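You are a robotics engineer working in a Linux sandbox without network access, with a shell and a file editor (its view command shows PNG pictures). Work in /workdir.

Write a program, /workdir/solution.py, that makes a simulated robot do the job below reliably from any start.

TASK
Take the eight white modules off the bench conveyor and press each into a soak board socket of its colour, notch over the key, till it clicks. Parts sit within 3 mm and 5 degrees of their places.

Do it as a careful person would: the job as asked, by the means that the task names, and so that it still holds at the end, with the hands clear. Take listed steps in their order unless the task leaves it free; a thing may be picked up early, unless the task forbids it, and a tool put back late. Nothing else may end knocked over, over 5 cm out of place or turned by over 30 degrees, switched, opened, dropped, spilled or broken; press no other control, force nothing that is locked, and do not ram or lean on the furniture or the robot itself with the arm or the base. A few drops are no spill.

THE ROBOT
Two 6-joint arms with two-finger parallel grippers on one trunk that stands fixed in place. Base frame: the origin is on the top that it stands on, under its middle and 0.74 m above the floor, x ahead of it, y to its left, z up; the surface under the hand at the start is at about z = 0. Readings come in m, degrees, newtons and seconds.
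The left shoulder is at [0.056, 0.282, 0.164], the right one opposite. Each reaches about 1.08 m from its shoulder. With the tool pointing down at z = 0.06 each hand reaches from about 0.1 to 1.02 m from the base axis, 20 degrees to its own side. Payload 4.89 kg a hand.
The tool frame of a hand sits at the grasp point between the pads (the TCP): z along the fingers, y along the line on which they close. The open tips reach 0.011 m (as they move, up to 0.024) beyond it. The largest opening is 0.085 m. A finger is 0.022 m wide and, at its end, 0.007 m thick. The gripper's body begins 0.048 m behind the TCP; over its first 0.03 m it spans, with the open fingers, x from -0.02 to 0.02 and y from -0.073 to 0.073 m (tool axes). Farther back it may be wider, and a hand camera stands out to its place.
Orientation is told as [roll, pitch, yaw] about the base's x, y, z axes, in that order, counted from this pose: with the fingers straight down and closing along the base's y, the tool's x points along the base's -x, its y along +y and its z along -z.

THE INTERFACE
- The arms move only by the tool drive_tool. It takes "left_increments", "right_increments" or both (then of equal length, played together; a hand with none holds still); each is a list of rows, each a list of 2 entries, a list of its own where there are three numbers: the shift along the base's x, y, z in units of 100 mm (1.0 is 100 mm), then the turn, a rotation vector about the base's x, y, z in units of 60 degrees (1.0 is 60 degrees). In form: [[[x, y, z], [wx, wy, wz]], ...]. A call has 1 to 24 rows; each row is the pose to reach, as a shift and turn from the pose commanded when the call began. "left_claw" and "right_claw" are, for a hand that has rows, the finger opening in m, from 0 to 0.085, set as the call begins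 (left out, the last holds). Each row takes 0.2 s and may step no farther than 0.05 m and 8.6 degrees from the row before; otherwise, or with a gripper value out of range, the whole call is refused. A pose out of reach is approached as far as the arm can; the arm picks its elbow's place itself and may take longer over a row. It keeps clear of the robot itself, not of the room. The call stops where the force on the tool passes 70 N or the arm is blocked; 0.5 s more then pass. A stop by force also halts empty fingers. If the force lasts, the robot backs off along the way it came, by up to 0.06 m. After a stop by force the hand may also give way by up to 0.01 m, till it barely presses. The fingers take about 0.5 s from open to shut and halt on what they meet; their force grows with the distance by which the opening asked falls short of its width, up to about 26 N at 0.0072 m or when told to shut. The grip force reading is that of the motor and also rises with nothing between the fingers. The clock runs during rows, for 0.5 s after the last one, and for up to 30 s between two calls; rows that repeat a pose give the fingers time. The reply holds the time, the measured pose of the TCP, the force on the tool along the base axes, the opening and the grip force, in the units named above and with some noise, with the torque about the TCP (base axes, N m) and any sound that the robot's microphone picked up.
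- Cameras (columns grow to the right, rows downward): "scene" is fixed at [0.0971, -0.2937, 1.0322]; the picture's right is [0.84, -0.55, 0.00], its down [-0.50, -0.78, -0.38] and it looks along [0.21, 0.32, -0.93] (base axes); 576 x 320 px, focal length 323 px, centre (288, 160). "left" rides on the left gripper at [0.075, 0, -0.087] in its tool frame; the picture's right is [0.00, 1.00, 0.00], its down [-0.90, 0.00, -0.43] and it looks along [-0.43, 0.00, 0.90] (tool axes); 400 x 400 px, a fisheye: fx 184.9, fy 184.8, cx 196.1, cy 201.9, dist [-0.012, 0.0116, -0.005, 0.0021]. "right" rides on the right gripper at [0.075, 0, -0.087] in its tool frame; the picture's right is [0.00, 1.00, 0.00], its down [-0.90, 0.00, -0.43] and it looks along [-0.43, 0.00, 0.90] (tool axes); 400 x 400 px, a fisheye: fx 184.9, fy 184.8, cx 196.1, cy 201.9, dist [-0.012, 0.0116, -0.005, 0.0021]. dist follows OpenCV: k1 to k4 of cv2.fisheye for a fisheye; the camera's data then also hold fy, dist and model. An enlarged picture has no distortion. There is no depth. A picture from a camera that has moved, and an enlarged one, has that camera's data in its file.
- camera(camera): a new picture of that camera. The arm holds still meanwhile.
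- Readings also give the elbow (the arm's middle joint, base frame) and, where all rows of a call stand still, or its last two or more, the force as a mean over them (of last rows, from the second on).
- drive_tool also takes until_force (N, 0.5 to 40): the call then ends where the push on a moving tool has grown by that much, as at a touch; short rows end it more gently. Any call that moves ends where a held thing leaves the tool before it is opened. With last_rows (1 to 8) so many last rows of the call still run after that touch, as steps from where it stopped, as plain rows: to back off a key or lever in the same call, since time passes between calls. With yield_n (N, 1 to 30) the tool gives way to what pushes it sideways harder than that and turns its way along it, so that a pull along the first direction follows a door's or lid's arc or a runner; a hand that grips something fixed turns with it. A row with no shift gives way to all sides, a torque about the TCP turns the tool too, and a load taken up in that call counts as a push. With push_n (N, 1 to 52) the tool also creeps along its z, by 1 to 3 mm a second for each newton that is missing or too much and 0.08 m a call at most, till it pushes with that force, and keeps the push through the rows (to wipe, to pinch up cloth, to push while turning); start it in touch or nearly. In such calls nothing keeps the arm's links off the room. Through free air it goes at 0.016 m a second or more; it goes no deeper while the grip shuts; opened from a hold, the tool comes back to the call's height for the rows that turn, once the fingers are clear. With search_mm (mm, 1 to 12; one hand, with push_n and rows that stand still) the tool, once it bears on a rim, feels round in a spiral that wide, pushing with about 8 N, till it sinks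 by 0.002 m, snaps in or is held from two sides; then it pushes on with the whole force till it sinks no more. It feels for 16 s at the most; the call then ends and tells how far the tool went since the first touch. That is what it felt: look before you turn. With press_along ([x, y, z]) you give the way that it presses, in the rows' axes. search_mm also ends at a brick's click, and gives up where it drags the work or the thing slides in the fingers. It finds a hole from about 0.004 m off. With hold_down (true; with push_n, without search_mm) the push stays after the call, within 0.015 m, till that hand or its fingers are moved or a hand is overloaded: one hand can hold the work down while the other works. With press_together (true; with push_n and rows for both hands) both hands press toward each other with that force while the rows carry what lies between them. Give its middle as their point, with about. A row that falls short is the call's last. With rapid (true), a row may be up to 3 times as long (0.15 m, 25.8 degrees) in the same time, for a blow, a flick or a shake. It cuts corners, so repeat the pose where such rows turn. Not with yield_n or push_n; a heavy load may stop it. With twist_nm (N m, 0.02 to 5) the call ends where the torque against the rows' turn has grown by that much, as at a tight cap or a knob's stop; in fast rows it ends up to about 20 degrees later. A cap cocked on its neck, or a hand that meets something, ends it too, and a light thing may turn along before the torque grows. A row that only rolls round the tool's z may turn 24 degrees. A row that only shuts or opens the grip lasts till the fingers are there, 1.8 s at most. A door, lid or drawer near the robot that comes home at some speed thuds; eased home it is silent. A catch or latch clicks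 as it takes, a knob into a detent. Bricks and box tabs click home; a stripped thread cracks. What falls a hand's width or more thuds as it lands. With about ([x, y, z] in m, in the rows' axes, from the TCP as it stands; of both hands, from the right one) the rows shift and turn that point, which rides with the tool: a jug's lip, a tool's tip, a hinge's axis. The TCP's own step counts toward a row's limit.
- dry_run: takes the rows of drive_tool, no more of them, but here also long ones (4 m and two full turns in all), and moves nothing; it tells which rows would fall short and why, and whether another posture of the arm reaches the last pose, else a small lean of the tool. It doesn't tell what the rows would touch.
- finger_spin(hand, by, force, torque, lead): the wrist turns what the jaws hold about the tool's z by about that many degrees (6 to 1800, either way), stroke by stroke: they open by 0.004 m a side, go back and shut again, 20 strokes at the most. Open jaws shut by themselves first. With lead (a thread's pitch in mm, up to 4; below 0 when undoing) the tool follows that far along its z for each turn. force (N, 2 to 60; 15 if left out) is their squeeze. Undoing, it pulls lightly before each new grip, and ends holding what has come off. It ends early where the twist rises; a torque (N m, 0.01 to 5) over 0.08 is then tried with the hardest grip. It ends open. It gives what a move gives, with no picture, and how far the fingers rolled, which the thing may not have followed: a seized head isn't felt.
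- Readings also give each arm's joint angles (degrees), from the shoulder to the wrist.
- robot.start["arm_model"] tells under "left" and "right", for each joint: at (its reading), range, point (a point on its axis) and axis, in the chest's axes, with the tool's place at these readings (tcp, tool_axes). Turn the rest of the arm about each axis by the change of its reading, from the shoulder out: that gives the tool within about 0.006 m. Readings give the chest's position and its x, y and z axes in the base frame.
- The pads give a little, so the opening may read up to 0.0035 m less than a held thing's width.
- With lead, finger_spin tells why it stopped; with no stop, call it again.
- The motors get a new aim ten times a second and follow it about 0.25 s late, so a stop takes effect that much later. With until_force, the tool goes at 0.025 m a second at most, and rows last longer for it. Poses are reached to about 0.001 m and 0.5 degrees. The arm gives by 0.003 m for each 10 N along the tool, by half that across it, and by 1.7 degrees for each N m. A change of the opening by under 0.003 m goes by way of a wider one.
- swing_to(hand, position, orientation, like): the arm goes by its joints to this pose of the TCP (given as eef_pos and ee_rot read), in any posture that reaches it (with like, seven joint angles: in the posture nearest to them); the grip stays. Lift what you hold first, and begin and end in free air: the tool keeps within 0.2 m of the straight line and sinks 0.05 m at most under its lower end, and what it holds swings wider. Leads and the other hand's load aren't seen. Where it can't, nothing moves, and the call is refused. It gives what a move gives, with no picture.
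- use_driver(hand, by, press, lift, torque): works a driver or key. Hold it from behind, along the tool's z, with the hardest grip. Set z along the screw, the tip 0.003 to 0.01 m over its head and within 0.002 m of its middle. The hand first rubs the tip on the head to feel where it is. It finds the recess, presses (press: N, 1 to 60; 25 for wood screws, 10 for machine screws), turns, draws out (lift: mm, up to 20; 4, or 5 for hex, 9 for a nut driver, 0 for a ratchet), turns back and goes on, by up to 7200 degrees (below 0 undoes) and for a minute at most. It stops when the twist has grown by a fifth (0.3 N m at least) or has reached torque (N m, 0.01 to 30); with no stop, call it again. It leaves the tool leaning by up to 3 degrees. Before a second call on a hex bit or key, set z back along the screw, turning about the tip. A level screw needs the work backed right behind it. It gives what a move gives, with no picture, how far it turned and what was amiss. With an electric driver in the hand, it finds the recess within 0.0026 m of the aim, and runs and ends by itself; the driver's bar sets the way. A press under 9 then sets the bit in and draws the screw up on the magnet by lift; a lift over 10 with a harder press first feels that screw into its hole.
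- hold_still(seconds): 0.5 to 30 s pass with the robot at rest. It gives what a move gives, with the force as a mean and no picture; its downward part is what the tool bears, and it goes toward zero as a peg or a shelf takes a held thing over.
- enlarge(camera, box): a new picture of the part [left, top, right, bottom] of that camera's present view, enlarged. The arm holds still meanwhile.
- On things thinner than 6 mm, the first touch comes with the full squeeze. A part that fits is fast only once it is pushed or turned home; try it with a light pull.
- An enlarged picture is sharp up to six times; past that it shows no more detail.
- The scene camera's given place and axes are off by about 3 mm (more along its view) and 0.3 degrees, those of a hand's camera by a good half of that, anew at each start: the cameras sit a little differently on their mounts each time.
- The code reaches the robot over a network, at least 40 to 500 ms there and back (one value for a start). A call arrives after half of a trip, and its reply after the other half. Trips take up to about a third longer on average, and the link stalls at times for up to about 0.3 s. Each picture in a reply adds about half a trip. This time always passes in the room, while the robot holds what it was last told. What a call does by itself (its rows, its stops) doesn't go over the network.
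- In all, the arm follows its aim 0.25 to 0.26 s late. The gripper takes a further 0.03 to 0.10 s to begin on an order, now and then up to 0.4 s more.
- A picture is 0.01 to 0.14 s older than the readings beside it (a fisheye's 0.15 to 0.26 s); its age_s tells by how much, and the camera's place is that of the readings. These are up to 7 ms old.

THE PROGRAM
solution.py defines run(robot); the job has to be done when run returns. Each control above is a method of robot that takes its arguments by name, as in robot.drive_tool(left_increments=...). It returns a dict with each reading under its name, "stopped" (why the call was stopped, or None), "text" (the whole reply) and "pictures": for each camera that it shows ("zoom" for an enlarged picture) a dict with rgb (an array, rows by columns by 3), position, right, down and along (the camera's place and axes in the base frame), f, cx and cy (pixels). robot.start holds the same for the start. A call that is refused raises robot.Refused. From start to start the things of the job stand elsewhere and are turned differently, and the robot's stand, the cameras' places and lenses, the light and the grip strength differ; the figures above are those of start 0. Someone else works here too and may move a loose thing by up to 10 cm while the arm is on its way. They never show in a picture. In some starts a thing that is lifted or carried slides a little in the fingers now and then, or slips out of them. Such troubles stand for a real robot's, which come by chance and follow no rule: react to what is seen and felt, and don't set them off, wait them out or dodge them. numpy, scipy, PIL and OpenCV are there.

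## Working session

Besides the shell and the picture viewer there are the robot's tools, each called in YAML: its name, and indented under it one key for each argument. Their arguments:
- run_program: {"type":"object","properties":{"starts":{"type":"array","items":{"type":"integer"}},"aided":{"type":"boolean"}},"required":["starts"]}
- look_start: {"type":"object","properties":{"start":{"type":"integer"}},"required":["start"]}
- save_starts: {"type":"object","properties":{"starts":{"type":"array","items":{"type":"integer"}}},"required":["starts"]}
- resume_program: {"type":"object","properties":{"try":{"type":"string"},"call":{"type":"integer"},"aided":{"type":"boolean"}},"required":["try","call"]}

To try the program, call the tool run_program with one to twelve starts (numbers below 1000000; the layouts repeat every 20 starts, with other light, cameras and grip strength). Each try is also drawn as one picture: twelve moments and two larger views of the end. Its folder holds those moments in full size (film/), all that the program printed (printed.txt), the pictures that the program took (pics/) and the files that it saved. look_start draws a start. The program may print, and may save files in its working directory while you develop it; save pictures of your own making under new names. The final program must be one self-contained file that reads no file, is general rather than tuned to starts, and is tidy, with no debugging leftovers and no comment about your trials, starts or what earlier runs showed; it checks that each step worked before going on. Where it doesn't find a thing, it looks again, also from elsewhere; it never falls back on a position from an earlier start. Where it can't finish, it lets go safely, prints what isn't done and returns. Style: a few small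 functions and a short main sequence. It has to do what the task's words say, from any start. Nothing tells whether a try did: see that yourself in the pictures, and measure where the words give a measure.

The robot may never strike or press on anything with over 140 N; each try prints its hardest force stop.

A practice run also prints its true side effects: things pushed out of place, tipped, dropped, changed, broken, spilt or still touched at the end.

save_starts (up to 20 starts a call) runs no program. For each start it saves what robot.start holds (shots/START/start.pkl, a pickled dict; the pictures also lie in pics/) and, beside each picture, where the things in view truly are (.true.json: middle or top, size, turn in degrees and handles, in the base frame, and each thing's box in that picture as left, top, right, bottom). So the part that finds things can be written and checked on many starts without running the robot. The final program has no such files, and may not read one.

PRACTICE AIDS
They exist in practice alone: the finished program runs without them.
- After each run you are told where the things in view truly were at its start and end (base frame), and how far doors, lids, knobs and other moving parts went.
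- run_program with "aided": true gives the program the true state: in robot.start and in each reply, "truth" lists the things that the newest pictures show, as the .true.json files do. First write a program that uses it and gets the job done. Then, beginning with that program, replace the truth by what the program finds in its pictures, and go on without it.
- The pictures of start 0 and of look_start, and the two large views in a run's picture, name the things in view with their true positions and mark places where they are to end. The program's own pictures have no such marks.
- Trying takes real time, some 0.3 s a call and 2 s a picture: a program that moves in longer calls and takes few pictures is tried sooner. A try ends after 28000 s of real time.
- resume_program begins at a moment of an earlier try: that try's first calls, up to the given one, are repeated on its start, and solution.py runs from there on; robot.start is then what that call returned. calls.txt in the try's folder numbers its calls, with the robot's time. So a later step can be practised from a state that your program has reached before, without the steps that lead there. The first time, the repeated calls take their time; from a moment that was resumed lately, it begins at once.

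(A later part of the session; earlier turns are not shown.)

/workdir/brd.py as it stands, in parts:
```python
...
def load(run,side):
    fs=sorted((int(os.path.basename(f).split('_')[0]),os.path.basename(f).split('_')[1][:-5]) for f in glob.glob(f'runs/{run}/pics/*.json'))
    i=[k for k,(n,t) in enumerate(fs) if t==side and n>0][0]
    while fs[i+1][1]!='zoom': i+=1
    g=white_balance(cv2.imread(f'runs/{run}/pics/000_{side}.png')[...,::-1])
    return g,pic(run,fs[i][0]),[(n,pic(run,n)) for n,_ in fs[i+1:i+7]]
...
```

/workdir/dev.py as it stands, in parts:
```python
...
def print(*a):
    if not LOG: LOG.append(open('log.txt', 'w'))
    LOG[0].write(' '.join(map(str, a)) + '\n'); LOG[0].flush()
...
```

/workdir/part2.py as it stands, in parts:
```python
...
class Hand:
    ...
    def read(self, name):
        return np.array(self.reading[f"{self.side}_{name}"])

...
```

```bash
cd /workdir && cat solution.py
```

```text
"""Load the soak board: take each module off the conveyor and press it into a socket of its colour."""
import re
from collections import namedtuple
from contextlib import contextmanager
from itertools import product

import cv2
import numpy as np
from scipy.ndimage import map_coordinates
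from scipy.optimize import least_squares
from scipy.spatial.transform import Rotation

# A module's frame sits in the middle of its top face: the colour patch toward -x, the notch toward -y.
HALF = np.array([0.026, 0.017])
HEIGHT = 0.026
BEVEL = 0.002
PATCH_MIDDLE, PATCH_HALF = np.array([-0.0155, 0.0]), np.array([0.0075, 0.014])
COUNT = 8
HUES = {"orange": 30, "blue": 218, "purple": 278, "green": 138}

# A socket's frame sits in the middle of its floor, with the key toward -y.
RIM_HALF, RIM_HEIGHT = np.array([0.028, 0.019]), 0.010
PINS = np.array([[0.005 * i - 0.0125, 0.005, 0.0005] for i in range(6)])
BOARD_Z, BELT_Z = 0.0255, 0.048

Part = namedtuple("Part", "colour pose")


# ---------------------------------------------------------------- poses

def frame(position=(0, 0, 0), yaw=0.0, pitch=0.0):
    pose = np.eye(4)
    pose[:3, :3] = Rotation.from_euler("ZY", [yaw, pitch], degrees=True).as_matrix()
    pose[:3, 3] = position
    return pose


def nudge(pose, step):
    """The pose shifted by step[:3] and turned by the rotation vector step[3:], in its own axes."""
    change = np.eye(4)
    change[:3, :3], change[:3, 3] = Rotation.from_rotvec(step[3:]).as_matrix(), step[:3]
    return pose @ change


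def place(pose, points):
    return np.asarray(points) @ pose[:3, :3].T + pose[:3, 3]


def raised(pose, height):
    return frame([0, 0, height]) @ pose


def distance(pose, other):
    return np.linalg.norm(pose[:3, 3] - other[:3, 3])


def angle_between(pose, other):
    return np.degrees(Rotation.from_matrix(pose[:3, :3].T @ other[:3, :3]).magnitude())


def angles_of(pose):
    return Rotation.from_matrix(pose[:3, :3]).as_euler("xyz", degrees=True)


def yaw_of(pose):
    return np.degrees(np.arctan2(pose[1, 0], pose[0, 0]))


def tilt_of(pose):
    return np.degrees(np.arccos(np.clip(pose[2, 2], -1, 1)))


def rectangle(half, count, z=0.0, span=1.0):
    """Points along the four sides of a rectangle, and their outward directions."""
    normals = np.repeat([[1, 0], [-1, 0], [0, 1], [0, -1]], count, axis=0)
    along = np.tile(np.linspace(-span, span, count), 4)[:, None] * np.abs(normals[:, ::-1])
    return np.c_[(normals + along) * half, np.full(4 * count, z)], np.c_[normals, np.zeros(4 * count)]


# ---------------------------------------------------------------- pictures

class View:
    """A picture and its camera; mount corrects the camera's given place, and gains its colour cast."""

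    def __init__(self, picture, mount=np.zeros(6), gains=None):
        self.picture, self.rgb = picture, picture["rgb"]
        if gains is not None:
            self.rgb = np.minimum(self.rgb * gains, 255).astype(np.uint8)
        given = np.eye(4)
        given[:3] = np.array([picture[key] for key in ("right", "down", "along", "position")]).T
        self.pose = nudge(given, mount)
        self.position = self.pose[:3, 3]

    def pixels(self, points):
        lens = self.picture
        local = (np.asarray(points) - self.position) @ self.pose[:3, :3]
        if "dist" in lens:
            radius = np.hypot(local[..., 0], local[..., 1]) + 1e-12
            angle = np.arctan2(radius, local[..., 2])
            scale = angle * np.polyval([*lens["dist"][::-1], 1], angle ** 2) / radius
        else:
            scale = 1 / np.maximum(local[..., 2], 1e-6)
        return local[..., :2] * scale[..., None] * [lens["f"], lens.get("fy", lens["f"])] + [lens["cx"], lens["cy"]]

    def flatten(self, plane, half, step):
        """The picture laid onto the xy plane of a frame, and the frame's points under its pixels."""
        x, y = (np.arange(-round(h / step), round(h / step) + 1) * step for h in half)
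        points = np.stack([*np.meshgrid(x, y), np.zeros((len(y), len(x)))], axis=-1)
        pixels = self.pixels(place(plane, points)).astype(np.float32)
        return cv2.remap(self.rgb, pixels, None, cv2.INTER_LINEAR), points


def white_balance(rgb):
    """The gains that make the pale bench and paper in a picture grey."""
    brightness = rgb.max(axis=2)
    pale = rgb[(brightness > 0.6 * np.percentile(brightness, 90)) & (brightness < 250)].mean(axis=0)
    return pale.max() / pale


def sample(image, pixels):
    return map_coordinates(image, [pixels[..., 1], pixels[..., 0]], output=float, order=1, mode="nearest")


def colour_strength(rgb, colour):
    """How strongly each pixel shows this colour, from 0 to 1."""
    hue, saturation, value = cv2.split(cv2.cvtColor(rgb.astype(np.float32) / 255, cv2.COLOR_RGB2HSV))
    return saturation * value * (np.abs(hue - HUES[colour]) < 27) * (saturation > 0.22)


# ---------------------------------------------------------------- finding modules

def module_edges(pose, eye):
    """Points on the patch's border and on the outline seen from eye, each with its way out of the white."""
    patch, inward = rectangle(PATCH_HALF, 12, span=0.8)
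    patch[:, :2] += PATCH_MIDDLE
    outline, outward = rectangle(HALF, 12, -BEVEL, span=0.8)
    to_eye = place(np.linalg.inv(pose), eye) - outline
    beyond = (to_eye * outward).sum(axis=1)
    outline[beyond > 0, 2] = -HEIGHT
    hidden_bevel = -beyond > to_eye[:, 2]
    outline[hidden_bevel] += ([0, 0, 1] - outward[hidden_bevel]) * BEVEL
    return np.r_[patch, outline], np.r_[-inward, outward]


def find_edges(view, white, points, ways, reach):
    """Where the white falls off near each point: the pixel, the direction across the edge, and whether it is clear."""
    start = view.pixels(points)
    across = view.pixels(points + 0.001 * ways) - start
    size = np.linalg.norm(across, axis=1, keepdims=True)
    spacing = np.maximum(size * reach * 1000, 2.0) / 20
    across /= size
    profile = sample(white, start[:, None] + np.arange(-20, 21)[:, None] * (across * spacing)[:, None])
    fall = np.maximum(profile[:, :-1] - profile[:, 1:], 0)
    steps = np.arange(-19.5, 20)
    peak = steps[np.argmax(fall * np.exp(-(steps / 25) ** 2), axis=1)]
    fall *= np.abs(steps - peak[:, None]) * spacing < 2.0
    offset = (fall ** 2 * steps).sum(axis=1) / ((fall ** 2).sum(axis=1) + 1e-9)
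    return start + offset[:, None] * spacing * across, across, fall.sum(axis=1) > 20


def fit_module(view, guess, leeway):
    """Fit the module's edges to the picture; leeway is the expected error of the guess, axis by axis.
    Gives the pose and the shares of the patch's border and of the outline that agree with it."""
    white, step = view.rgb.min(axis=2), np.zeros(6)
    for reach, count in ((0.0025, 48), (0.0025, 96), (0.002, 96), (0.001, 96), (0.0007, 96)):
        pose = nudge(guess, step)
        points, ways = (a[:count] for a in module_edges(pose, view.position))
        tangents = np.cross(ways, [0, 0, 1])
        found, across, clear = find_edges(view, white, place(pose, points), ways @ pose[:3, :3].T, reach)
        along = view.pixels(place(pose, points + 0.001 * tangents)) - view.pixels(place(pose, points))
        normal = along[:, ::-1] * [1, -1] / np.linalg.norm(along, axis=1, keepdims=True)

        def misses(step):
            return ((view.pixels(place(nudge(guess, step), points)) - found) * normal).sum(axis=1)

        step = least_squares(lambda s: np.r_[misses(s)[clear], s / leeway], step, loss="cauchy", f_scale=0.7,
                             x_scale=leeway, max_nfev=12).x
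    agrees = clear & (np.abs(misses(step)) < 1.2)
    return nudge(guess, step), agrees[:48].mean(), agrees[48:].mean()


def label_mismatch(view, pose):
    """How far the top face is from showing a barcode on plain white; 0 is a perfect match."""
    white = view.rgb.min(axis=2)
    blank = rectangle([0.0135, 0.0115], 8)[0] + [0.008, 0.001, 0]
    barcode = np.linspace([0, -0.002, 0], [0.017, -0.002, 0], 100)
    blank, barcode = (sample(white, view.pixels(place(pose, points))) for points in (blank, barcode))
    level = max(np.median(blank), 0.45 * np.percentile(white[::4, ::4], 99))
    return np.abs(blank / level - 1).mean() + abs(barcode.mean() / level - 0.72)


def find_patches(view, plane, half, step):
    """The colour patches that show around the origin of a plane, as poses parallel to it."""
    flat, points = view.flatten(plane, half, step)
    for colour in HUES:
        mask = (colour_strength(flat, colour) > 0.2).astype(np.uint8)
        for contour in cv2.findContours(mask, cv2.RETR_LIST, cv2.CHAIN_APPROX_NONE)[0]:
            middle, sides, angle = cv2.minAreaRect(contour)
            short, long = np.sort(sides) * step + step / 2
            scale = long / (2 * PATCH_HALF[1])
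            if 0.5 < scale < 1.4 and 1.3 < long / short < 3.2 and cv2.contourArea(contour) > 0.65 * np.prod(sides):
                seen = place(plane, points[0, 0] + [middle[0] * step, middle[1] * step, 0])
                pose = plane @ frame(yaw=angle + 90 * (sides[0] > sides[1]))
                pose[:3, 3] = view.position + (seen - view.position) / scale
                yield Part(colour, pose)


def find_modules(view, plane, half, step, tilt):
    """The modules around the origin of a plane near their tops; tilt is how far they may lean from it."""
    found = []
    for colour, patch in find_patches(view, plane, half, step):
        fits = []
        for turn in (0, 180):
            guess = patch @ frame(yaw=turn) @ frame([-PATCH_MIDDLE[0], 0, 0])
            pose, border, outline = fit_module(view, guess, np.array([0.01, 0.01, 0.01, tilt, tilt, 0.2]))
            mismatch = label_mismatch(view, pose)
            if border > 0.7 and outline > 0.2 and mismatch < 0.35:
                fits.append((outline - 2 * mismatch, pose))
        if fits:
            found.append(Part(colour, max(fits, key=lambda fit: fit[0])[1]))
    return found


# ---------------------------------------------------------------- finding sockets

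def find_sockets(view, middle):
    """The two best rims of each colour around a place on the bench; which side has the key is left open."""
    step = 0.0015
    plane = frame([*middle, BOARD_Z + RIM_HEIGHT])
    flat, points = view.flatten(plane, (0.16, 0.28), step)
    strengths = {colour: colour_strength(flat, colour) ** 2 + np.float32(0.005) * (flat[..., 0] % 2) for colour in HUES}
    grid = np.stack(np.meshgrid(*[np.arange(-26, 27) * step] * 2), axis=-1)
    middles = place(plane, points[26:-26, 26:-26]) - [0, 0, RIM_HEIGHT]
    best = (0, [])
    for yaw in range(-180, 0, 3):
        off_rim = (np.abs(grid @ frame(yaw=yaw)[:2, :2]) - RIM_HALF).max(axis=-1)
        template = (np.exp(-(off_rim / 0.0022) ** 2) - 0.3) * (np.abs(off_rim) < 0.009)
        scores, sockets, free = [], [], np.ones(middles.shape[:2], np.uint8)
        for colour, strength in strengths.items():
            match = cv2.matchTemplate(strength, template.astype(np.float32), cv2.TM_CCOEFF_NORMED)
            for _ in range(2):
                _, score, _, (column, row) = cv2.minMaxLoc(match, free)
                cv2.circle(free, (column, row), 40, 0, -1)
                scores.append(score)
                sockets.append(Part(colour, frame(middles[row, column], yaw)))
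        best = max(best, (sum(scores), sockets if min(scores) > 0.3 else []), key=lambda b: b[0])
    return best[1]


def find_pins(view, socket):
    """The pixels of a socket's six contacts, and their middle in the socket's frame; None if they don't show."""
    step = 0.00025
    plane = socket @ frame([0, 0, PINS[0, 2]])
    flat, points = view.flatten(plane, (0.025, 0.015), step)
    red = flat[..., 0].astype(np.float32)
    strip = np.stack(np.meshgrid(np.arange(-68, 69), np.arange(-13, 14)), axis=-1) * step
    nearest = np.linalg.norm(strip[..., None, :] - PINS[:, :2] * [1, 0], axis=-1).min(axis=-1)
    match = cv2.matchTemplate(red, np.exp(-(nearest / 0.0012) ** 2).astype(np.float32), cv2.TM_CCOEFF_NORMED)
    _, score, _, (column, row) = cv2.minMaxLoc(match)
    if score < 0.7:
        return None
    spots = []
    for offset in np.round(PINS[:, 0] / step).astype(int) + column + 68:
        window = np.s_[row + 4:row + 23, offset - 9:offset + 10]
        weight = np.maximum(red[window] - (0.35 * red[window].max() + 0.65 * np.median(red[window])), 0)
        spots.append((points[window] * weight[..., None]).sum(axis=(0, 1)) / weight.sum())
    return view.pixels(place(plane, spots)), np.mean(spots, axis=0)


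def fit_board(sockets, sightings):
    """Fit the camera's mount and the sockets' poses to the sighted contacts, as (picture, socket number, pixels)."""
    def poses(x):
        return [frame(socket.pose[:3, 3] + [*x[8 + 2 * i:10 + 2 * i], x[6]], yaw_of(socket.pose) + np.degrees(x[7]))
                for i, socket in enumerate(sockets)]

    def misses(x):
        board = poses(x)
        off = np.ravel([View(picture, x[:6]).pixels(place(board[i], PINS)) - seen for picture, i, seen in sightings])
        return np.r_[off / (1 + off ** 2) ** 0.25, x / leeway]

    leeway = np.r_[[0.002] * 3, 0.004, 0.004, 0.003, 0.002, 0.1, [0.03] * 2 * len(sockets)]
    x = least_squares(misses, np.zeros(len(leeway)), x_scale=leeway, max_nfev=80).x
    return x[:6], poses(x)


# ---------------------------------------------------------------- finding a module that has tumbled

BOX = np.array([*HALF, HEIGHT / 2])


def box_lines():
    """A module's edges and seam about its middle: their ends, and the outward directions of the faces beside them."""
    lines = []
    for along, first, second in (np.eye(3), np.eye(3)[[1, 0, 2]], np.eye(3)[[2, 0, 1]]):
        for a in (first, -first):
            for b in (second, -second) + ((0 * second,) if second[2] else ()):
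                lines.append([(a + b - 0.7 * along) * (BOX - 0.0005), (a + b + 0.7 * along) * (BOX - 0.0005), a, b])
    return np.array(lines).transpose(1, 0, 2)


def box_cues(view, blur):
    """For each pixel: how white it is, whether it is on a thin dark line, and an edge's direction as a double angle."""
    white = cv2.GaussianBlur(view.rgb.min(axis=2).astype(np.float32), (0, 0), 0.7) + 10
    bench = np.median(white[white > 0.55 * np.percentile(white, 99)])
    closed = cv2.morphologyEx(white, cv2.MORPH_CLOSE, np.ones((5, 5)))
    line = np.clip((closed - white) / bench / 0.08, 0, 1) * (closed > 0.7 * bench)
    slope = np.stack(np.gradient(np.log(white + 20)), axis=-1) @ [1j, 1]
    edge = slope ** 2 / (np.abs(slope) ** 2 + 0.015 ** 2)
    layers = np.dstack([np.clip(closed / bench - 0.3, 0, 1), line, edge.real, edge.imag])
    return cv2.GaussianBlur(layers.astype(np.float32), (0, 0), blur)


def box_scores(view, cues, middles, turns):
    """How well a white box with a seam matches the picture at each of many poses."""
    def look_up(pixels):
        return cv2.remap(cues, pixels.astype(np.float32), None, cv2.INTER_LINEAR)

    starts, ends, faces, other_faces = box_lines()
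< truncated lines 319-559 >
...   modules = []
    for eye, module in sorted(sightings, key=lambda sighting: distance(sighting[0], sighting[1].pose)):
        sight = (module.pose - eye)[:3, 3] / distance(module.pose, eye)
        others = [other.pose for other in known + modules if other.colour == module.colour]
        if all(np.linalg.norm(np.cross((pose - eye)[:3, 3], sight)) > 0.015 for pose in others):
            modules.append(module)
    return modules


def inspect(hand, module):
    """The exact pose of an upright module from an enlarged picture, or None if it isn't there."""
    corners = np.vstack([rectangle(HALF + 0.008, 2, z)[0] for z in (0, -HEIGHT)])
    view = hand.look_closely(place(module.pose, corners))
    for found in find_modules(view, module.pose, (0.05, 0.04), 0.0004, 0.3):
        near = distance(found.pose, module.pose) < 0.025 and angle_between(found.pose, module.pose) < 45
        if near and found.colour == module.colour:
            return found
    return None


def look_again(hand, module):
    """A better pose for a module that seems to have left the belt, or None if it isn't there."""
    above = frame(module.pose[:3, 3] + [0.03, 0, 0.07])
    upright = hand.reaches(above) and hand.travel(above) and inspect(hand, module)
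    return upright or examine(hand, middle_of(module.pose))


def examine(hand, middle):
    """The module that lies in any way about this point, seen from three sides; None if there is none."""
    views = []
    for yaw, ahead in ((-90, 0.04), (0, 0), (90, 0.04)):
        goal = frame(middle + [ahead, 0, 0.07], yaw)
        if hand.can_pass(MIDDLE, hand.aloft(goal)) and hand.travel(goal):
            views.append(hand.look_closely(middle + 0.09 * np.r_[np.eye(3)[:2], -np.eye(3)[:2]]))
    score, box = fit_box(views, middle, 1500) if views else (0, None)
    return module_in(box, views) if score > 1.1 else None


def find_tumbled(hand, views, known, wanted):
    """Up to so many further modules, whose tops don't show in the views."""
    middles, modules = [middle_of(module.pose) for module in known], []
    for near in find_boxes(views, middles):
        module = examine(hand, near)
        if module and all(np.linalg.norm(middle_of(module.pose) - middle) > 0.02 for middle in middles):
            middles.append(middle_of(module.pose))
            modules.append(module)
        if len(modules) == wanted:
            break
    return modules


def survey(hand, filled):
    """The modules that are still loose; the looking goes on until each empty socket has one."""
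    seated = [Part(hand.sockets[i].colour, seat_of(hand.sockets[i])) for i in filled]
    wanted, views, sightings, modules = COUNT - len(filled), [], [], []
    for viewpoint in VIEWPOINTS:
        hand.travel(hand.site @ viewpoint, 0.085)
        views.append(view := hand.look())
        plane = frame([*view.position[:2] + [0.01, 0], BELT_Z + HEIGHT])
        for module in find_modules(view, plane, (0.18, 0.17), 0.001, 0.08):
            if on_belt(hand, module.pose):
                sightings.append((view.pose, module))
            elif module.pose[2, 3] > 0.01 and distinct([(view.pose, module)], seated + modules):
                if module := look_again(hand, module):
                    sightings.append((raised(module.pose, 0.1), module))
        modules = distinct(sightings, seated)
        if len(modules) >= wanted:
            return modules
    return modules + find_tumbled(hand, views, seated + modules, wanted - len(modules))


# ---------------------------------------------------------------- choosing what to do

# Boxes (middle, half sizes) about the board's middle: bench, board, conveyor, its end stop and its light barrier.
FIXTURES = [([0, 0, -1], [2, 2, 1]), ([0, 0, 0], [0.069, 0.15, BOARD_Z + RIM_HEIGHT]),
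            ([0, 0.515, 0], [0.08, 0.3, 0.05]), ([0, 0.22, 0], [0.087, 0.005, 0.06]),
            ([0.077, 0.246, 0], [0.009, 0.011, 0.07]), ([-0.082, 0.248, 0], [0.005, 0.013, 0.07])]
OUTLINE = np.vstack([rectangle(HALF, 5, z)[0] for z in (0, -HEIGHT)])

# A grip is the hand's pose in the module's frame. A job without a socket lays the module upright on the belt.
Job = namedtuple("Job", "module grip socket")
Progress = namedtuple("Progress", "filled failed_grips laid_down")


def boxes_of(poses):
    return [(pose @ frame([0, 0, -HEIGHT / 2]), BOX) for pose in poses]


def gap(points, boxes):
    return min([(np.abs(place(np.linalg.inv(pose), points)) - half).max(axis=1).min() for pose, half in boxes] + [1])


def opening_for(grip):
    return min(2 * np.abs(grip[:3, 1]) @ BOX + PLAY, 0.085)


def gripper_points(goal, grip):
    """Points on the outside of the open gripper and its camera."""
    levels = ((-TIP_REACH, 0.011, 0.007), (-0.016, 0.011, 0.013), (0.005, 0.014, 0.016), (0.025, 0.02, 0.03))
    fingers = [rectangle([half, opening_for(grip) / 2 + thickness], 5, z)[0] for z, half, thickness in levels]
    return place(goal, np.vstack([*fingers, rectangle([0.02, 0.02], 2, 0.065)[0] + [CAMERA[0, 3], 0, 0]]))


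def grips(module):
    """Ways to take a module from above, with the fingertips at its middle."""
    for turn in Rotation.create_group("O").as_rotvec():
        for lean in (0, 15, -15, 30, -30):
            tips = nudge(frame([0, 0, -HEIGHT / 2]), [0, 0, 0, *turn]) @ frame(pitch=lean)
            grip = tips @ frame([0, 0, TIP_REACH + 0.001])
            if tilt_of(module.pose @ grip) < 36:
                yield grip


def fits_socket(grip):
    return abs(grip[1, 1]) > 0.9 and tilt_of(grip) < 20


def righting_lean(grip):
    """How near to upright the hand can hold a module, and its lean for that; more lean would lay the forearm down."""
    return min((tilt_of(frame(pitch=lean) @ np.linalg.inv(grip)), lean) for lean in range(-25, 46, 5))


def ranked_grips(hand, modules, progress, margin):
    """(awkwardness, module, grip) for all grips that have so much room and haven't failed, the easiest first."""
    fixed = [(hand.site @ frame(middle), half) for middle, half in FIXTURES]
    fixed += boxes_of(seat_of(hand.sockets[i]) for i in progress.filled)
    options = []
    for module in modules:
        obstacles = fixed + boxes_of(other.pose for other in modules if other is not module)
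        for grip in grips(module):
            goal = module.pose @ grip
            room = gap(gripper_points(goal, grip), obstacles)
            cost = tilt_of(grip) if fits_socket(grip) else 100 + righting_lean(grip)[0] + tilt_of(goal) / 2
            cost = round(cost + 10000 * max(0.004 - room, 0))
            failed = any(distance(goal, old) < 0.01 and angle_between(goal, old) < 10 for old in progress.failed_grips)
            if room > margin and not failed:
                options.append((cost, goal[1, 3] + abs(yaw_of(goal)) / 5000, module, grip))
    return [(cost, module, grip) for cost, _, module, grip in sorted(options, key=lambda option: option[:2])]


def free_sockets(hand, module, modules, filled):
    """The empty sockets of a module's colour with nothing lying near, the nearest to the other arm first."""
    others = boxes_of(other.pose for other in modules if other is not module)
    other_base = frame([0.06, -0.42 if hand.side == "left" else 0.42, 0])
    free = [i for i, socket in enumerate(hand.sockets) if socket.colour == module.colour and i not in filled
            and gap(place(seat_of(socket), np.r_[OUTLINE, OUTLINE * [0.4, 1.7, 0.5]]), others) > 0.003]
    return sorted(free, key=lambda i: distance(hand.sockets[i].pose, other_base))


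def choose_job(hand, modules, progress, easy_only):
    """The easiest module that this hand can seat; else one to lay upright where both hands reach it."""
    for margin in (0.001, -0.004):
        options = ranked_grips(hand, modules, progress, margin)
        for cost, module, grip in options:
            if fits_socket(grip) and not (easy_only and cost > 10) and hand.reaches(module.pose @ grip):
                for i in free_sockets(hand, module, modules, progress.filled):
                    if hand.reaches(seat_of(hand.sockets[i]) @ grip):
                        return Job(module, grip, i)
        if easy_only:
            break
        for _, module, grip in sorted(options, key=lambda option: on_belt(hand, option[1].pose)):
            laid = tilt_of(module.pose) < 10 and any(distance(module.pose, old) < 0.03 for old in progress.laid_down)
            if not laid and hand.reaches(module.pose @ grip):
                return Job(module, grip, None)
    return None


# ---------------------------------------------------------------- picking and pressing

def pick(hand, job):
    """Take the module, after a last look at it; False if it isn't there or can't be taken."""
    module, hand.grip = job.module, job.grip
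    hover = module.pose @ job.grip @ HOVER
    if not hand.travel(hover, opening_for(job.grip)):
        return False
    if distance(hand.pose, hover) > 0.008 and not hand.move(hover, until_force=6):
        return False
    if tilt_of(module.pose) < 40:
        module = inspect(hand, module) or (module if job.socket is None else None)
    if module is None:
        return False
    goal = module.pose @ job.grip
    hand.move(goal @ frame([0, 0, 0.025]), until_force=6)
    hand.settle(goal @ frame([0, 0, 0.025]), 0.0015)
    if hand.move(goal, until_force=6):
        hand.settle(goal, 0.0015)
    elif distance(hand.pose, goal) < 0.003:
        hand.move(hand.pose @ frame([0, 0, 0.002]))
    else:
        return False
    hand.drive([STILL] * 2, 0)
    return hand.holds()


def let_go(hand):
    hand.drive([STILL] * 2, opening_for(hand.grip))
    hand.move(hand.pose @ HOVER)


def press(hand, goal):
    """Set the held module on the rim and push it home; True if it clicked or withstands a light pull."""
    hand.clicked = False
    hand.move(raised(goal, RIM_HEIGHT + 0.003), until_force=8)
    if hand.pose[2, 3] > goal[2, 3] + RIM_HEIGHT + 0.01 or not hand.holds():
        return False
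    hand.settle(raised(goal, RIM_HEIGHT + 0.002), 0.0006)
    hand.drive([STILL] * 4, push_n=20, search_mm=3, press_along=[0, 0, -1])
    return hand.clicked or (not hand.move(raised(hand.pose, RIM_HEIGHT), until_force=12) and hand.holds())


def insert(hand, socket):
    """Seat the held module; before each attempt, see how it really lies in the fingers."""
    seat = seat_of(socket)
    for _ in range(3):
        if not (hand.travel(seat @ hand.grip) and hand.holds()):
            return False
        module = inspect(hand, Part(socket.colour, hand.pose @ np.linalg.inv(hand.grip)))
        if module is None:
            hand.height += 0.02
            continue
        hand.grip = np.linalg.inv(module.pose) @ hand.pose
        goal = seat @ hand.grip
        if not fits_socket(hand.grip):
            return False
        above = distance(hand.aloft(goal), hand.pose) <= 0.006 and angle_between(goal, hand.pose) <= 5
        if not (above or hand.travel(goal)):
            return False
        if press(hand, goal):
            let_go(hand)
            module = inspect(hand, Part(socket.colour, seat))
            return distance(module.pose, seat) < (0.01 if hand.clicked else 0.004) if module else hand.clicked
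    return False


def resting_places(hand, others):
    """Hand poses that stand the held module on the belt, the roomiest and most central first."""
    options, lean = [], righting_lean(hand.grip)[1]
    yaws = (-90, 90) if lean > 30 else (0, -45, 45, -90, 90)
    for x, y, yaw in product((0, -0.03, 0.03), np.arange(0.3, 0.72, 0.03), yaws):
        goal = hand.site @ frame(yaw=yaw, pitch=lean)
        outline = place(goal @ np.linalg.inv(hand.grip), OUTLINE)
        shift = place(hand.site, [x, y, BELT_Z]) - [*outline.mean(axis=0)[:2], outline[:, 2].min()]
        goal = frame(shift) @ goal
        room = min(gap(np.r_[outline + shift, gripper_points(goal, hand.grip)], others), 0.03)
        options.append((np.hypot(3 * x, y - 0.36) - 30 * room, goal))
    return [goal for _, goal in sorted(options, key=lambda option: option[0])]


def set_down(hand, others, progress):
    """Lay the held module on the belt, turned so that it stands upright or tips that way when it is let go."""
    for goal in resting_places(hand, boxes_of(other.pose for other in others)):
        if hand.reaches(goal):
            hand.height += 0.02 * (tilt_of(goal) > 20)
            if hand.travel(goal):
                hand.move(raised(goal, -0.008), until_force=3)
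                progress.laid_down.append(goal @ np.linalg.inv(hand.grip))
                return
    hand.move(raised(hand.pose, -hand.pose[2, 3]), until_force=3)


def do_job(hand, job, others, progress):
    """True if the module ended in its socket; in any case the hand ends empty."""
    tops = [place(module.pose, OUTLINE)[:, 2].max() for module in others]
    hanging = -place(np.linalg.inv(job.grip), OUTLINE)[:, 2].min()
    hand.height = max(tops + [BELT_Z + HEIGHT]) + hanging + 0.012
    if not pick(hand, job):
        print("A module wasn't at its place or couldn't be taken; looking again.")
        progress.failed_grips.append(job.module.pose @ job.grip)
    elif job.socket is not None and insert(hand, hand.sockets[job.socket]):
        progress.filled.add(job.socket)
        return True
    elif not hand.holds():
        print("A module left the fingers and isn't seated; looking for it.")
    if hand.holds():
        print("Laying a module on the belt for a new grip.")
        set_down(hand, others, progress)
    let_go(hand)
    hand.height = MIDDLE[2, 3]
    return False


def take_turn(hand, progress, easy_only):
    """Do the jobs that this hand can; after each one that didn't end in a socket, look round afresh."""
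    for _ in range(8):
        modules = survey(hand, progress.filled)
        while job := choose_job(hand, modules, progress, easy_only):
            modules = [module for module in modules if module is not job.module]
            if not do_job(hand, job, modules, progress):
                break
        else:
            return


def report(sockets, filled):
    empty = [socket.colour for i, socket in enumerate(sockets) if i not in filled]
    if not sockets:
        print("Not done: the soak board wasn't found, so no module was moved.")
    elif empty:
        print(f"Not done: {len(empty)} of the sockets got no module ({', '.join(empty)}).")
    else:
        print("All eight modules are seated.")


def run(robot):
    right, left = Hand(robot, "right"), Hand(robot, "left")
    progress = Progress(filled=set(), failed_grips=[], laid_down=[])
    for hand in (right, left):
        hand.move(raised(hand.pose, 0.1))
        hand.move(hand.parking)
    for hand in (right, left):
        with hand.at_work():
            find_board(hand)
    for turn, hand in enumerate([left, right] * 3):
        if hand.sockets and len(progress.filled) < COUNT:
            with hand.at_work():
                take_turn(hand, progress, easy_only=turn == 0)
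    report(left.sockets or right.sockets, progress.filled)
```

```bash
cd /workdir && cat off2.py | head -30; ls runs/025_start25815/film; ls runs/025_start25815/pics | tail -12; cat runs/025_start25815/pics/$(ls runs/025_start25815/pics | grep json | tail -1); for r in runs/024_* runs/025_*; do cmp -s $r/solution.py solution.py && echo "$r same: $(tail -1 $r/printed.txt)"; done
```

```text
import glob,json,os,cv2,numpy as np
from cand import *
np.set_printoptions(precision=1,suppress=True,linewidth=200)
def pic(run,n):
    f=glob.glob(f'runs/{run}/pics/{n:03d}_*.json')[0]
    d=json.load(open(f)); d['rgb']=cv2.imread(f[:-4]+'png')[...,::-1].copy(); return d
00_0s.png
01_17s.png
02_47s.png
03_64s.png
04_92s.png
05_108s.png
06_137s.png
07_165s.png
08_205s.png
09_244s.png
10_303s.png
11_346s.png
245_zoom.json
245_zoom.png
254_zoom.json
254_zoom.png
262_zoom.json
262_zoom.png
269_zoom.json
269_zoom.png
279_zoom.json
279_zoom.png
286_zoom.json
286_zoom.png
{"position": [0.32, -0.1128, 0.1881], "right": [1.0, 0.002, 0.0013], "down": [0.0012, -0.9012, 0.4334], "along": [0.002, -0.4334, -0.9012], "f": 905.8, "cx": 205.6, "cy": 186.1, "age_s": 0.198}runs/024_start14144 same: All eight modules are seated.
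runs/024_start16182 same: All eight modules are seated.
runs/024_start17325 same: All eight modules are seated.
runs/024_start22366 same: All eight modules are seated.
runs/024_start27181 same: All eight modules are seated.
runs/024_start30108 same: All eight modules are seated.
runs/024_start31400 same: All eight modules are seated.
runs/024_start47709 same: All eight modules are seated.
runs/024_start57723 same: All eight modules are seated.
runs/024_start69307 same: All eight modules are seated.
runs/025_start25815 same: All eight modules are seated.
runs/025_start38936 same: All eight modules are seated.
runs/025_start44452 same: All eight modules are seated.
runs/025_start52057 same: All eight modules are seated.
runs/025_start60573 same: All eight modules are seated.
runs/025_start66178 same: All eight modules are seated.
runs/025_start73694 same: All eight modules are seated.
runs/025_start80210 same: All eight modules are seated.
runs/025_start91331 same: All eight modules are seated.
runs/025_start99299 same: All eight modules are seated.
```

View /workdir/runs/025_start60573/film.png

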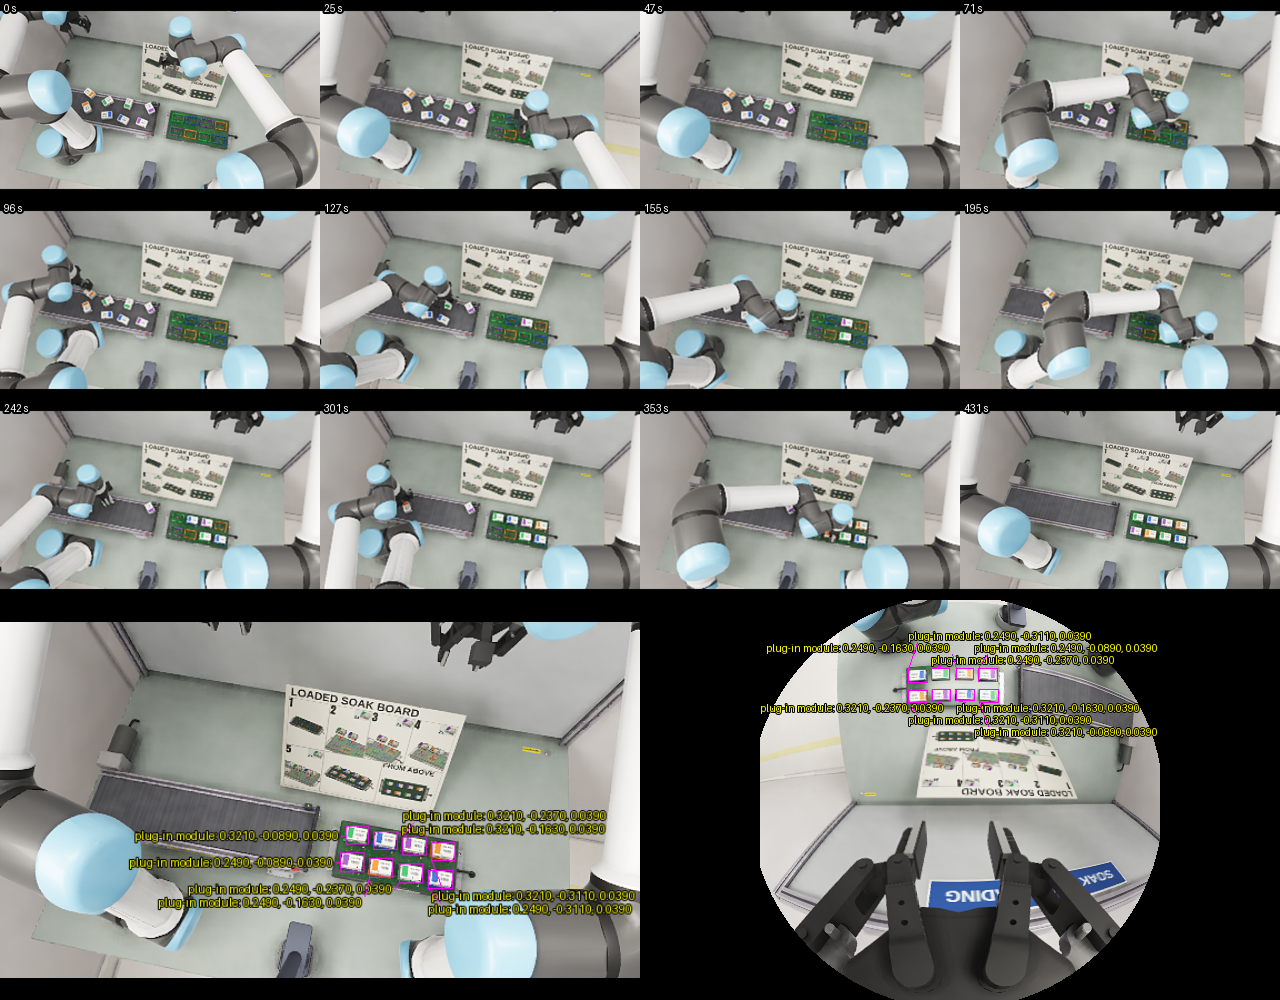

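```bash
cd /workdir && cat > final_sheet.py <<'EOF'
import glob,json,cv2,numpy as np
def rows(runs):
    out=[]
    for run in runs:
        last={}
        for f in sorted(glob.glob(f'{run}/pics/*_zoom.json')):
            d=json.load(open(f)); p=np.array(d['position'])
            if not(0.17<p[2]<0.205 and p[1]<-0.03): continue
            # where the picture's middle meets the top of a seated module
            im=cv2.imread(f[:-4]+'png'); h,w=im.shape[:2]
            ray=np.array(d['along'])+np.array(d['right'])*(w/2-d['cx'])/d['f']+np.array(d['down'])*(h/2-d['cy'])/d['f']
            q=p+ray*(0.04-p[2])/ray[2]
            key=(int(q[0]>0.285),int(round((q[1]+0.311)/0.074)))
            last[key]=im
        tiles=[]
        for k in sorted(last):
            im=last[k]; s=160/max(im.shape[:2]); im=cv2.resize(im,None,fx=s,fy=s,interpolation=cv2.INTER_AREA)
            c=np.zeros((160,160,3),np.uint8); c[:im.shape[0],:im.shape[1]]=im[:160,:160]; tiles.append(c)
        print(run,len(tiles),sorted(last))
        tiles=(tiles+[np.zeros((160,160,3),np.uint8)]*8)[:8]
        r=np.hstack(tiles); cv2.putText(r,run.split('start')[1],(2,14),0,0.5,(0,255,255),2); out.append(r)
    return np.vstack(out)
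cv2.imwrite('v/final_a.png',rows(sorted(glob.glob('runs/024_*'))))
cv2.imwrite('v/final_b.png',rows(sorted(glob.glob('runs/025_*'))))
EOF
python final_sheet.py
```

```text
runs/024_start14144 8 [(0, 0), (0, 1), (0, 2), (0, 3), (1, 0), (1, 1), (1, 2), (1, 3)]
runs/024_start16182 8 [(0, -1), (0, 0), (0, 1), (1, -1), (1, 0), (1, 1), (1, 2), (1, 4)]
runs/024_start17325 8 [(0, -1), (0, 0), (0, 1), (0, 2), (1, -1), (1, 0), (1, 1), (1, 2)]
runs/024_start22366 8 [(0, -1), (0, 0), (0, 1), (0, 2), (1, -1), (1, 0), (1, 1), (1, 2)]
runs/024_start27181 8 [(0, -1), (0, 0), (0, 1), (0, 2), (1, -1), (1, 0), (1, 1), (1, 2)]
runs/024_start30108 6 [(0, 0), (0, 1), (0, 2), (1, 0), (1, 1), (1, 2)]
runs/024_start31400 8 [(0, -1), (0, 0), (0, 1), (0, 2), (1, -1), (1, 0), (1, 1), (1, 2)]
runs/024_start47709 8 [(0, -1), (0, 0), (0, 1), (0, 2), (1, -1), (1, 0), (1, 1), (1, 2)]
runs/024_start57723 6 [(0, 1), (0, 2), (0, 3), (1, 1), (1, 2), (1, 3)]
runs/024_start69307 8 [(0, 0), (0, 1), (0, 2), (0, 3), (1, 0), (1, 1), (1, 2), (1, 3)]
runs/025_start25815 8 [(0, -1), (0, 0), (0, 1), (0, 2), (1, -1), (1, 0), (1, 1), (1, 2)]
runs/025_start38936 8 [(0, -1), (0, 0), (0, 1), (0, 2), (1, -1), (1, 0), (1, 1), (1, 2)]
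runs/025_start44452 8 [(0, -1), (0, 0), (0, 1), (0, 2), (1, -1), (1, 0), (1, 1), (1, 2)]
runs/025_start52057 8 [(0, -1), (0, 0), (0, 1), (0, 2), (1, -1), (1, 0), (1, 1), (1, 2)]
runs/025_start60573 7 [(0, 0), (0, 1), (0, 2), (0, 3), (1, 0), (1, 1), (1, 2)]
runs/025_start66178 7 [(0, 0), (0, 1), (0, 2), (0, 3), (1, 0), (1, 1), (1, 2)]
runs/025_start73694 8 [(0, -1), (0, 0), (0, 1), (0, 2), (1, -1), (1, 0), (1, 1), (1, 2)]
runs/025_start80210 7 [(0, 1), (0, 2), (0, 3), (0, 4), (1, 1), (1, 2), (1, 4)]
runs/025_start91331 8 [(0, -1), (0, 0), (0, 1), (0, 2), (1, -1), (1, 0), (1, 1), (1, 2)]
runs/025_start99299 8 [(0, -1), (0, 0), (0, 1), (0, 2), (1, -1), (1, 0), (1, 1), (1, 2)]
```

```bash
cd /workdir && python - <<'EOF'
s=open('final_sheet.py').read()
s=s.replace("and p[1]<-0.03","and p[1]<0.03")
s=s.replace("key=(int(q[0]>0.285),int(round((q[1]+0.311)/0.074)))","key=next((k for k in last if np.hypot(k[0]-q[0],k[1]-q[1])<0.03),(round(float(q[0]),3),round(float(q[1]),3)))")
s=s.replace("for k in sorted(last):","for k in sorted(last,key=lambda k:(k[0]>0.285,k[1])):")
open('final_sheet.py','w').write(s)
EOF
python final_sheet.py
```

```text
runs/024_start14144 8 [(0.248, -0.312), (0.248, -0.237), (0.248, -0.163), (0.248, -0.09), (0.32, -0.309), (0.32, -0.238), (0.32, -0.163), (0.32, -0.089)]
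runs/024_start16182 8 [(0.248, -0.412), (0.248, -0.339), (0.248, -0.266), (0.32, -0.338), (0.32, -0.264), (0.32, -0.192), (0.321, -0.414), (0.337, -0.022)]
runs/024_start17325 8 [(0.247, -0.412), (0.247, -0.335), (0.247, -0.263), (0.248, -0.189), (0.318, -0.409), (0.319, -0.338), (0.319, -0.264), (0.319, -0.187)]
runs/024_start22366 8 [(0.248, -0.415), (0.248, -0.265), (0.248, -0.191), (0.249, -0.339), (0.32, -0.338), (0.32, -0.191), (0.321, -0.413), (0.321, -0.265)]
runs/024_start27181 8 [(0.247, -0.337), (0.247, -0.26), (0.248, -0.411), (0.248, -0.19), (0.32, -0.409), (0.32, -0.337), (0.32, -0.26), (0.32, -0.186)]
runs/024_start30108 8 [(0.248, -0.312), (0.248, -0.238), (0.248, -0.167), (0.25, -0.09), (0.319, -0.312), (0.32, -0.241), (0.32, -0.09), (0.323, -0.164)]
runs/024_start31400 8 [(0.249, -0.212), (0.252, -0.362), (0.252, -0.286), (0.252, -0.138), (0.324, -0.36), (0.324, -0.288), (0.324, -0.211), (0.325, -0.138)]
runs/024_start47709 8 [(0.248, -0.211), (0.249, -0.286), (0.249, -0.138), (0.25, -0.358), (0.321, -0.287), (0.321, -0.212), (0.322, -0.358), (0.322, -0.135)]
runs/024_start57723 6 [(0.247, -0.187), (0.248, -0.262), (0.25, -0.114), (0.32, -0.264), (0.32, -0.188), (0.32, -0.115)]
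runs/024_start69307 8 [(0.248, -0.236), (0.248, -0.162), (0.25, -0.31), (0.25, -0.087), (0.32, -0.161), (0.32, -0.088), (0.322, -0.236), (0.323, -0.308)]
runs/025_start25815 8 [(0.246, -0.338), (0.247, -0.412), (0.247, -0.263), (0.247, -0.189), (0.319, -0.338), (0.319, -0.263), (0.319, -0.187), (0.32, -0.411)]
runs/025_start38936 8 [(0.251, -0.409), (0.251, -0.338), (0.251, -0.26), (0.251, -0.187), (0.321, -0.187), (0.323, -0.409), (0.323, -0.337), (0.324, -0.264)]
runs/025_start44452 8 [(0.246, -0.41), (0.246, -0.264), (0.246, -0.189), (0.247, -0.338), (0.318, -0.412), (0.318, -0.336), (0.318, -0.265), (0.321, -0.191)]
runs/025_start52057 8 [(0.246, -0.412), (0.247, -0.337), (0.247, -0.265), (0.249, -0.189), (0.319, -0.411), (0.319, -0.337), (0.319, -0.188), (0.322, -0.263)]
runs/025_start60573 8 [(0.25, -0.163), (0.25, -0.088), (0.251, -0.313), (0.251, -0.236), (0.322, -0.165), (0.322, -0.088), (0.323, -0.311), (0.323, -0.239)]
runs/025_start66178 8 [(0.247, -0.311), (0.247, -0.235), (0.247, -0.088), (0.248, -0.164), (0.318, -0.086), (0.319, -0.234), (0.32, -0.313), (0.32, -0.164)]
runs/025_start73694 8 [(0.246, -0.412), (0.246, -0.339), (0.247, -0.262), (0.248, -0.187), (0.319, -0.413), (0.319, -0.337), (0.319, -0.264), (0.322, -0.189)]
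runs/025_start80210 7 [(0.25, -0.262), (0.25, -0.188), (0.25, -0.111), (0.25, -0.039), (0.319, -0.041), (0.323, -0.26), (0.323, -0.187)]
runs/025_start91331 8 [(0.246, -0.41), (0.247, -0.336), (0.247, -0.262), (0.247, -0.191), (0.319, -0.413), (0.319, -0.339), (0.319, -0.263), (0.319, -0.191)]
runs/025_start99299 8 [(0.247, -0.337), (0.247, -0.26), (0.247, -0.188), (0.248, -0.408), (0.319, -0.188), (0.32, -0.411), (0.32, -0.334), (0.32, -0.262)]
```

```bash
cd /workdir && python - <<'EOF'
import glob,json,cv2,numpy as np
for run in ['runs/024_start16182','runs/024_start57723','runs/025_start80210']:
    print(run)
    for f in sorted(glob.glob(f'{run}/pics/*_zoom.json')):
        d=json.load(open(f)); p=np.array(d['position'])
        if p[1]>0.06 or p[2]>0.235: continue
        im=cv2.imread(f[:-4]+'png'); h,w=im.shape[:2]
        ray=np.array(d['along'])+np.array(d['right'])*(w/2-d['cx'])/d['f']+np.array(d['down'])*(h/2-d['cy'])/d['f']
        q=p+ray*(0.04-p[2])/ray[2]
        print('  ',f[-13:-10],p.round(3),q.round(3))
EOF
```

```text
runs/024_start16182
   023 [ 0.287 -0.378  0.233] [ 0.285 -0.386  0.04 ]
   025 [ 0.287 -0.378  0.233] [ 0.284 -0.243  0.04 ]
   031 [ 0.285 -0.227  0.234] [ 0.285 -0.362  0.04 ]
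   034 [ 0.285 -0.227  0.234] [ 0.285 -0.22   0.04 ]
   056 [ 0.285 -0.377  0.234] [ 0.285 -0.384  0.04 ]
   058 [ 0.285 -0.377  0.234] [ 0.285 -0.242  0.04 ]
   064 [ 0.284 -0.225  0.232] [ 0.285 -0.36   0.04 ]
   067 [ 0.284 -0.225  0.232] [ 0.285 -0.217  0.04 ]
   089 [ 0.175 -0.035  0.216] [0.245 0.005 0.04 ]
   100 [ 0.32  -0.264  0.214] [ 0.32  -0.383  0.04 ]
   107 [ 0.319 -0.26   0.187] [ 0.32  -0.338  0.04 ]
   124 [ 0.247 -0.338  0.213] [ 0.247 -0.453  0.04 ]
   132 [ 0.249 -0.337  0.188] [ 0.248 -0.412  0.04 ]
   149 [ 0.319 -0.19   0.213] [ 0.321 -0.308  0.04 ]
   157 [ 0.321 -0.186  0.187] [ 0.32  -0.264  0.04 ]
   191 [ 0.248 -0.265  0.214] [ 0.248 -0.383  0.04 ]
   202 [ 0.249 -0.262  0.187] [ 0.248 -0.339  0.04 ]
   220 [ 0.246 -0.338  0.212] [ 0.246 -0.223  0.04 ]
   226 [ 0.251 -0.34   0.188] [ 0.248 -0.266  0.04 ]
   242 [ 0.322 -0.266  0.212] [ 0.321 -0.148  0.04 ]
   249 [ 0.32  -0.265  0.187] [ 0.32  -0.192  0.04 ]
   267 [ 0.32  -0.49   0.211] [ 0.319 -0.374  0.04 ]
   275 [ 0.32  -0.487  0.187] [ 0.321 -0.414  0.04 ]
   291 [ 0.232 -0.105  0.189] [ 0.337 -0.022  0.04 ]
   302 [ 0.25  -0.088  0.193] [ 0.25 -0.26  0.04]
   310 [ 0.249 -0.078  0.163] [ 0.251 -0.187  0.04 ]
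runs/024_start57723
   023 [ 0.28  -0.228  0.233] [ 0.284 -0.236  0.04 ]
   025 [ 0.28  -0.228  0.232] [ 0.284 -0.091  0.04 ]
   031 [ 0.284 -0.076  0.235] [ 0.283 -0.211  0.04 ]
   034 [ 0.284 -0.076  0.235] [ 0.283 -0.067  0.04 ]
   056 [ 0.281 -0.228  0.235] [ 0.282 -0.236  0.04 ]
   058 [ 0.281 -0.228  0.235] [ 0.282 -0.09   0.04 ]
   064 [ 0.282 -0.077  0.232] [ 0.282 -0.211  0.04 ]
   067 [ 0.282 -0.077  0.232] [ 0.282 -0.066  0.04 ]
   116 [ 0.322 -0.112  0.21 ] [ 0.322 -0.229  0.04 ]
   125 [ 0.319 -0.114  0.186] [ 0.32  -0.188  0.04 ]
   142 [ 0.248 -0.112  0.213] [ 0.249 -0.23   0.04 ]
   151 [ 0.25  -0.11   0.187] [ 0.247 -0.187  0.04 ]
   170 [ 0.247 -0.187  0.214] [ 0.247 -0.304  0.04 ]
   177 [ 0.248 -0.188  0.189] [ 0.248 -0.262  0.04 ]
   193 [0.322 0.037 0.21 ] [ 0.323 -0.08   0.04 ]
   201 [0.322 0.036 0.188] [ 0.32  -0.038  0.04 ]
   217 [ 0.321 -0.19   0.211] [ 0.322 -0.075  0.04 ]
   228 [ 0.319 -0.19   0.188] [ 0.32  -0.115  0.04 ]
   247 [ 0.32  -0.337  0.211] [ 0.319 -0.222  0.04 ]
   257 [ 0.321 -0.337  0.188] [ 0.32  -0.264  0.04 ]
   295 [0.252 0.036 0.211] [ 0.253 -0.081  0.04 ]
   304 [0.25  0.035 0.195] [ 0.251 -0.039  0.04 ]
   356 [ 0.25  -0.038  0.21 ] [ 0.251 -0.154  0.04 ]
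   363 [ 0.252 -0.038  0.19 ] [ 0.25  -0.114  0.04 ]
runs/025_start80210
   023 [ 0.284 -0.228  0.233] [ 0.284 -0.237  0.04 ]
   025 [ 0.284 -0.228  0.233] [ 0.283 -0.094  0.04 ]
   031 [ 0.284 -0.078  0.233] [ 0.284 -0.213  0.04 ]
   034 [ 0.284 -0.078  0.233] [ 0.284 -0.07   0.04 ]
   056 [ 0.286 -0.226  0.233] [ 0.284 -0.233  0.04 ]
   058 [ 0.286 -0.226  0.233] [ 0.283 -0.091  0.04 ]
   064 [ 0.283 -0.076  0.233] [ 0.284 -0.21   0.04 ]
   067 [ 0.283 -0.076  0.233] [ 0.284 -0.066  0.04 ]
   098 [ 0.324 -0.263  0.213] [ 0.325 -0.147  0.04 ]
   110 [ 0.324 -0.262  0.188] [ 0.323 -0.187  0.04 ]
   118 [0.298 0.054 0.212] [0.306 0.134 0.04 ]
   127 [ 0.248 -0.115  0.212] [0.247 0.002 0.04 ]
   135 [ 0.25  -0.112  0.188] [ 0.25  -0.039  0.04 ]
   155 [ 0.25  -0.262  0.212] [ 0.249 -0.144  0.04 ]
   163 [ 0.251 -0.262  0.187] [ 0.25  -0.188  0.04 ]
   180 [ 0.251 -0.335  0.211] [ 0.25  -0.218  0.04 ]
   188 [ 0.25  -0.334  0.186] [ 0.25  -0.262  0.04 ]
   204 [ 0.321 -0.184  0.212] [ 0.322 -0.3    0.04 ]
   211 [ 0.322 -0.184  0.188] [ 0.323 -0.26   0.04 ]
   231 [ 0.249 -0.036  0.211] [ 0.25  -0.152  0.04 ]
   238 [ 0.251 -0.038  0.188] [ 0.25  -0.111  0.04 ]
   273 [0.319 0.037 0.208] [ 0.32  -0.078  0.04 ]
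   281 [0.32  0.035 0.191] [ 0.32  -0.037  0.04 ]
   301 [ 0.32  -0.212  0.194] [ 0.319 -0.041  0.04 ]
   309 [ 0.322 -0.223  0.163] [ 0.321 -0.115  0.04 ]
```

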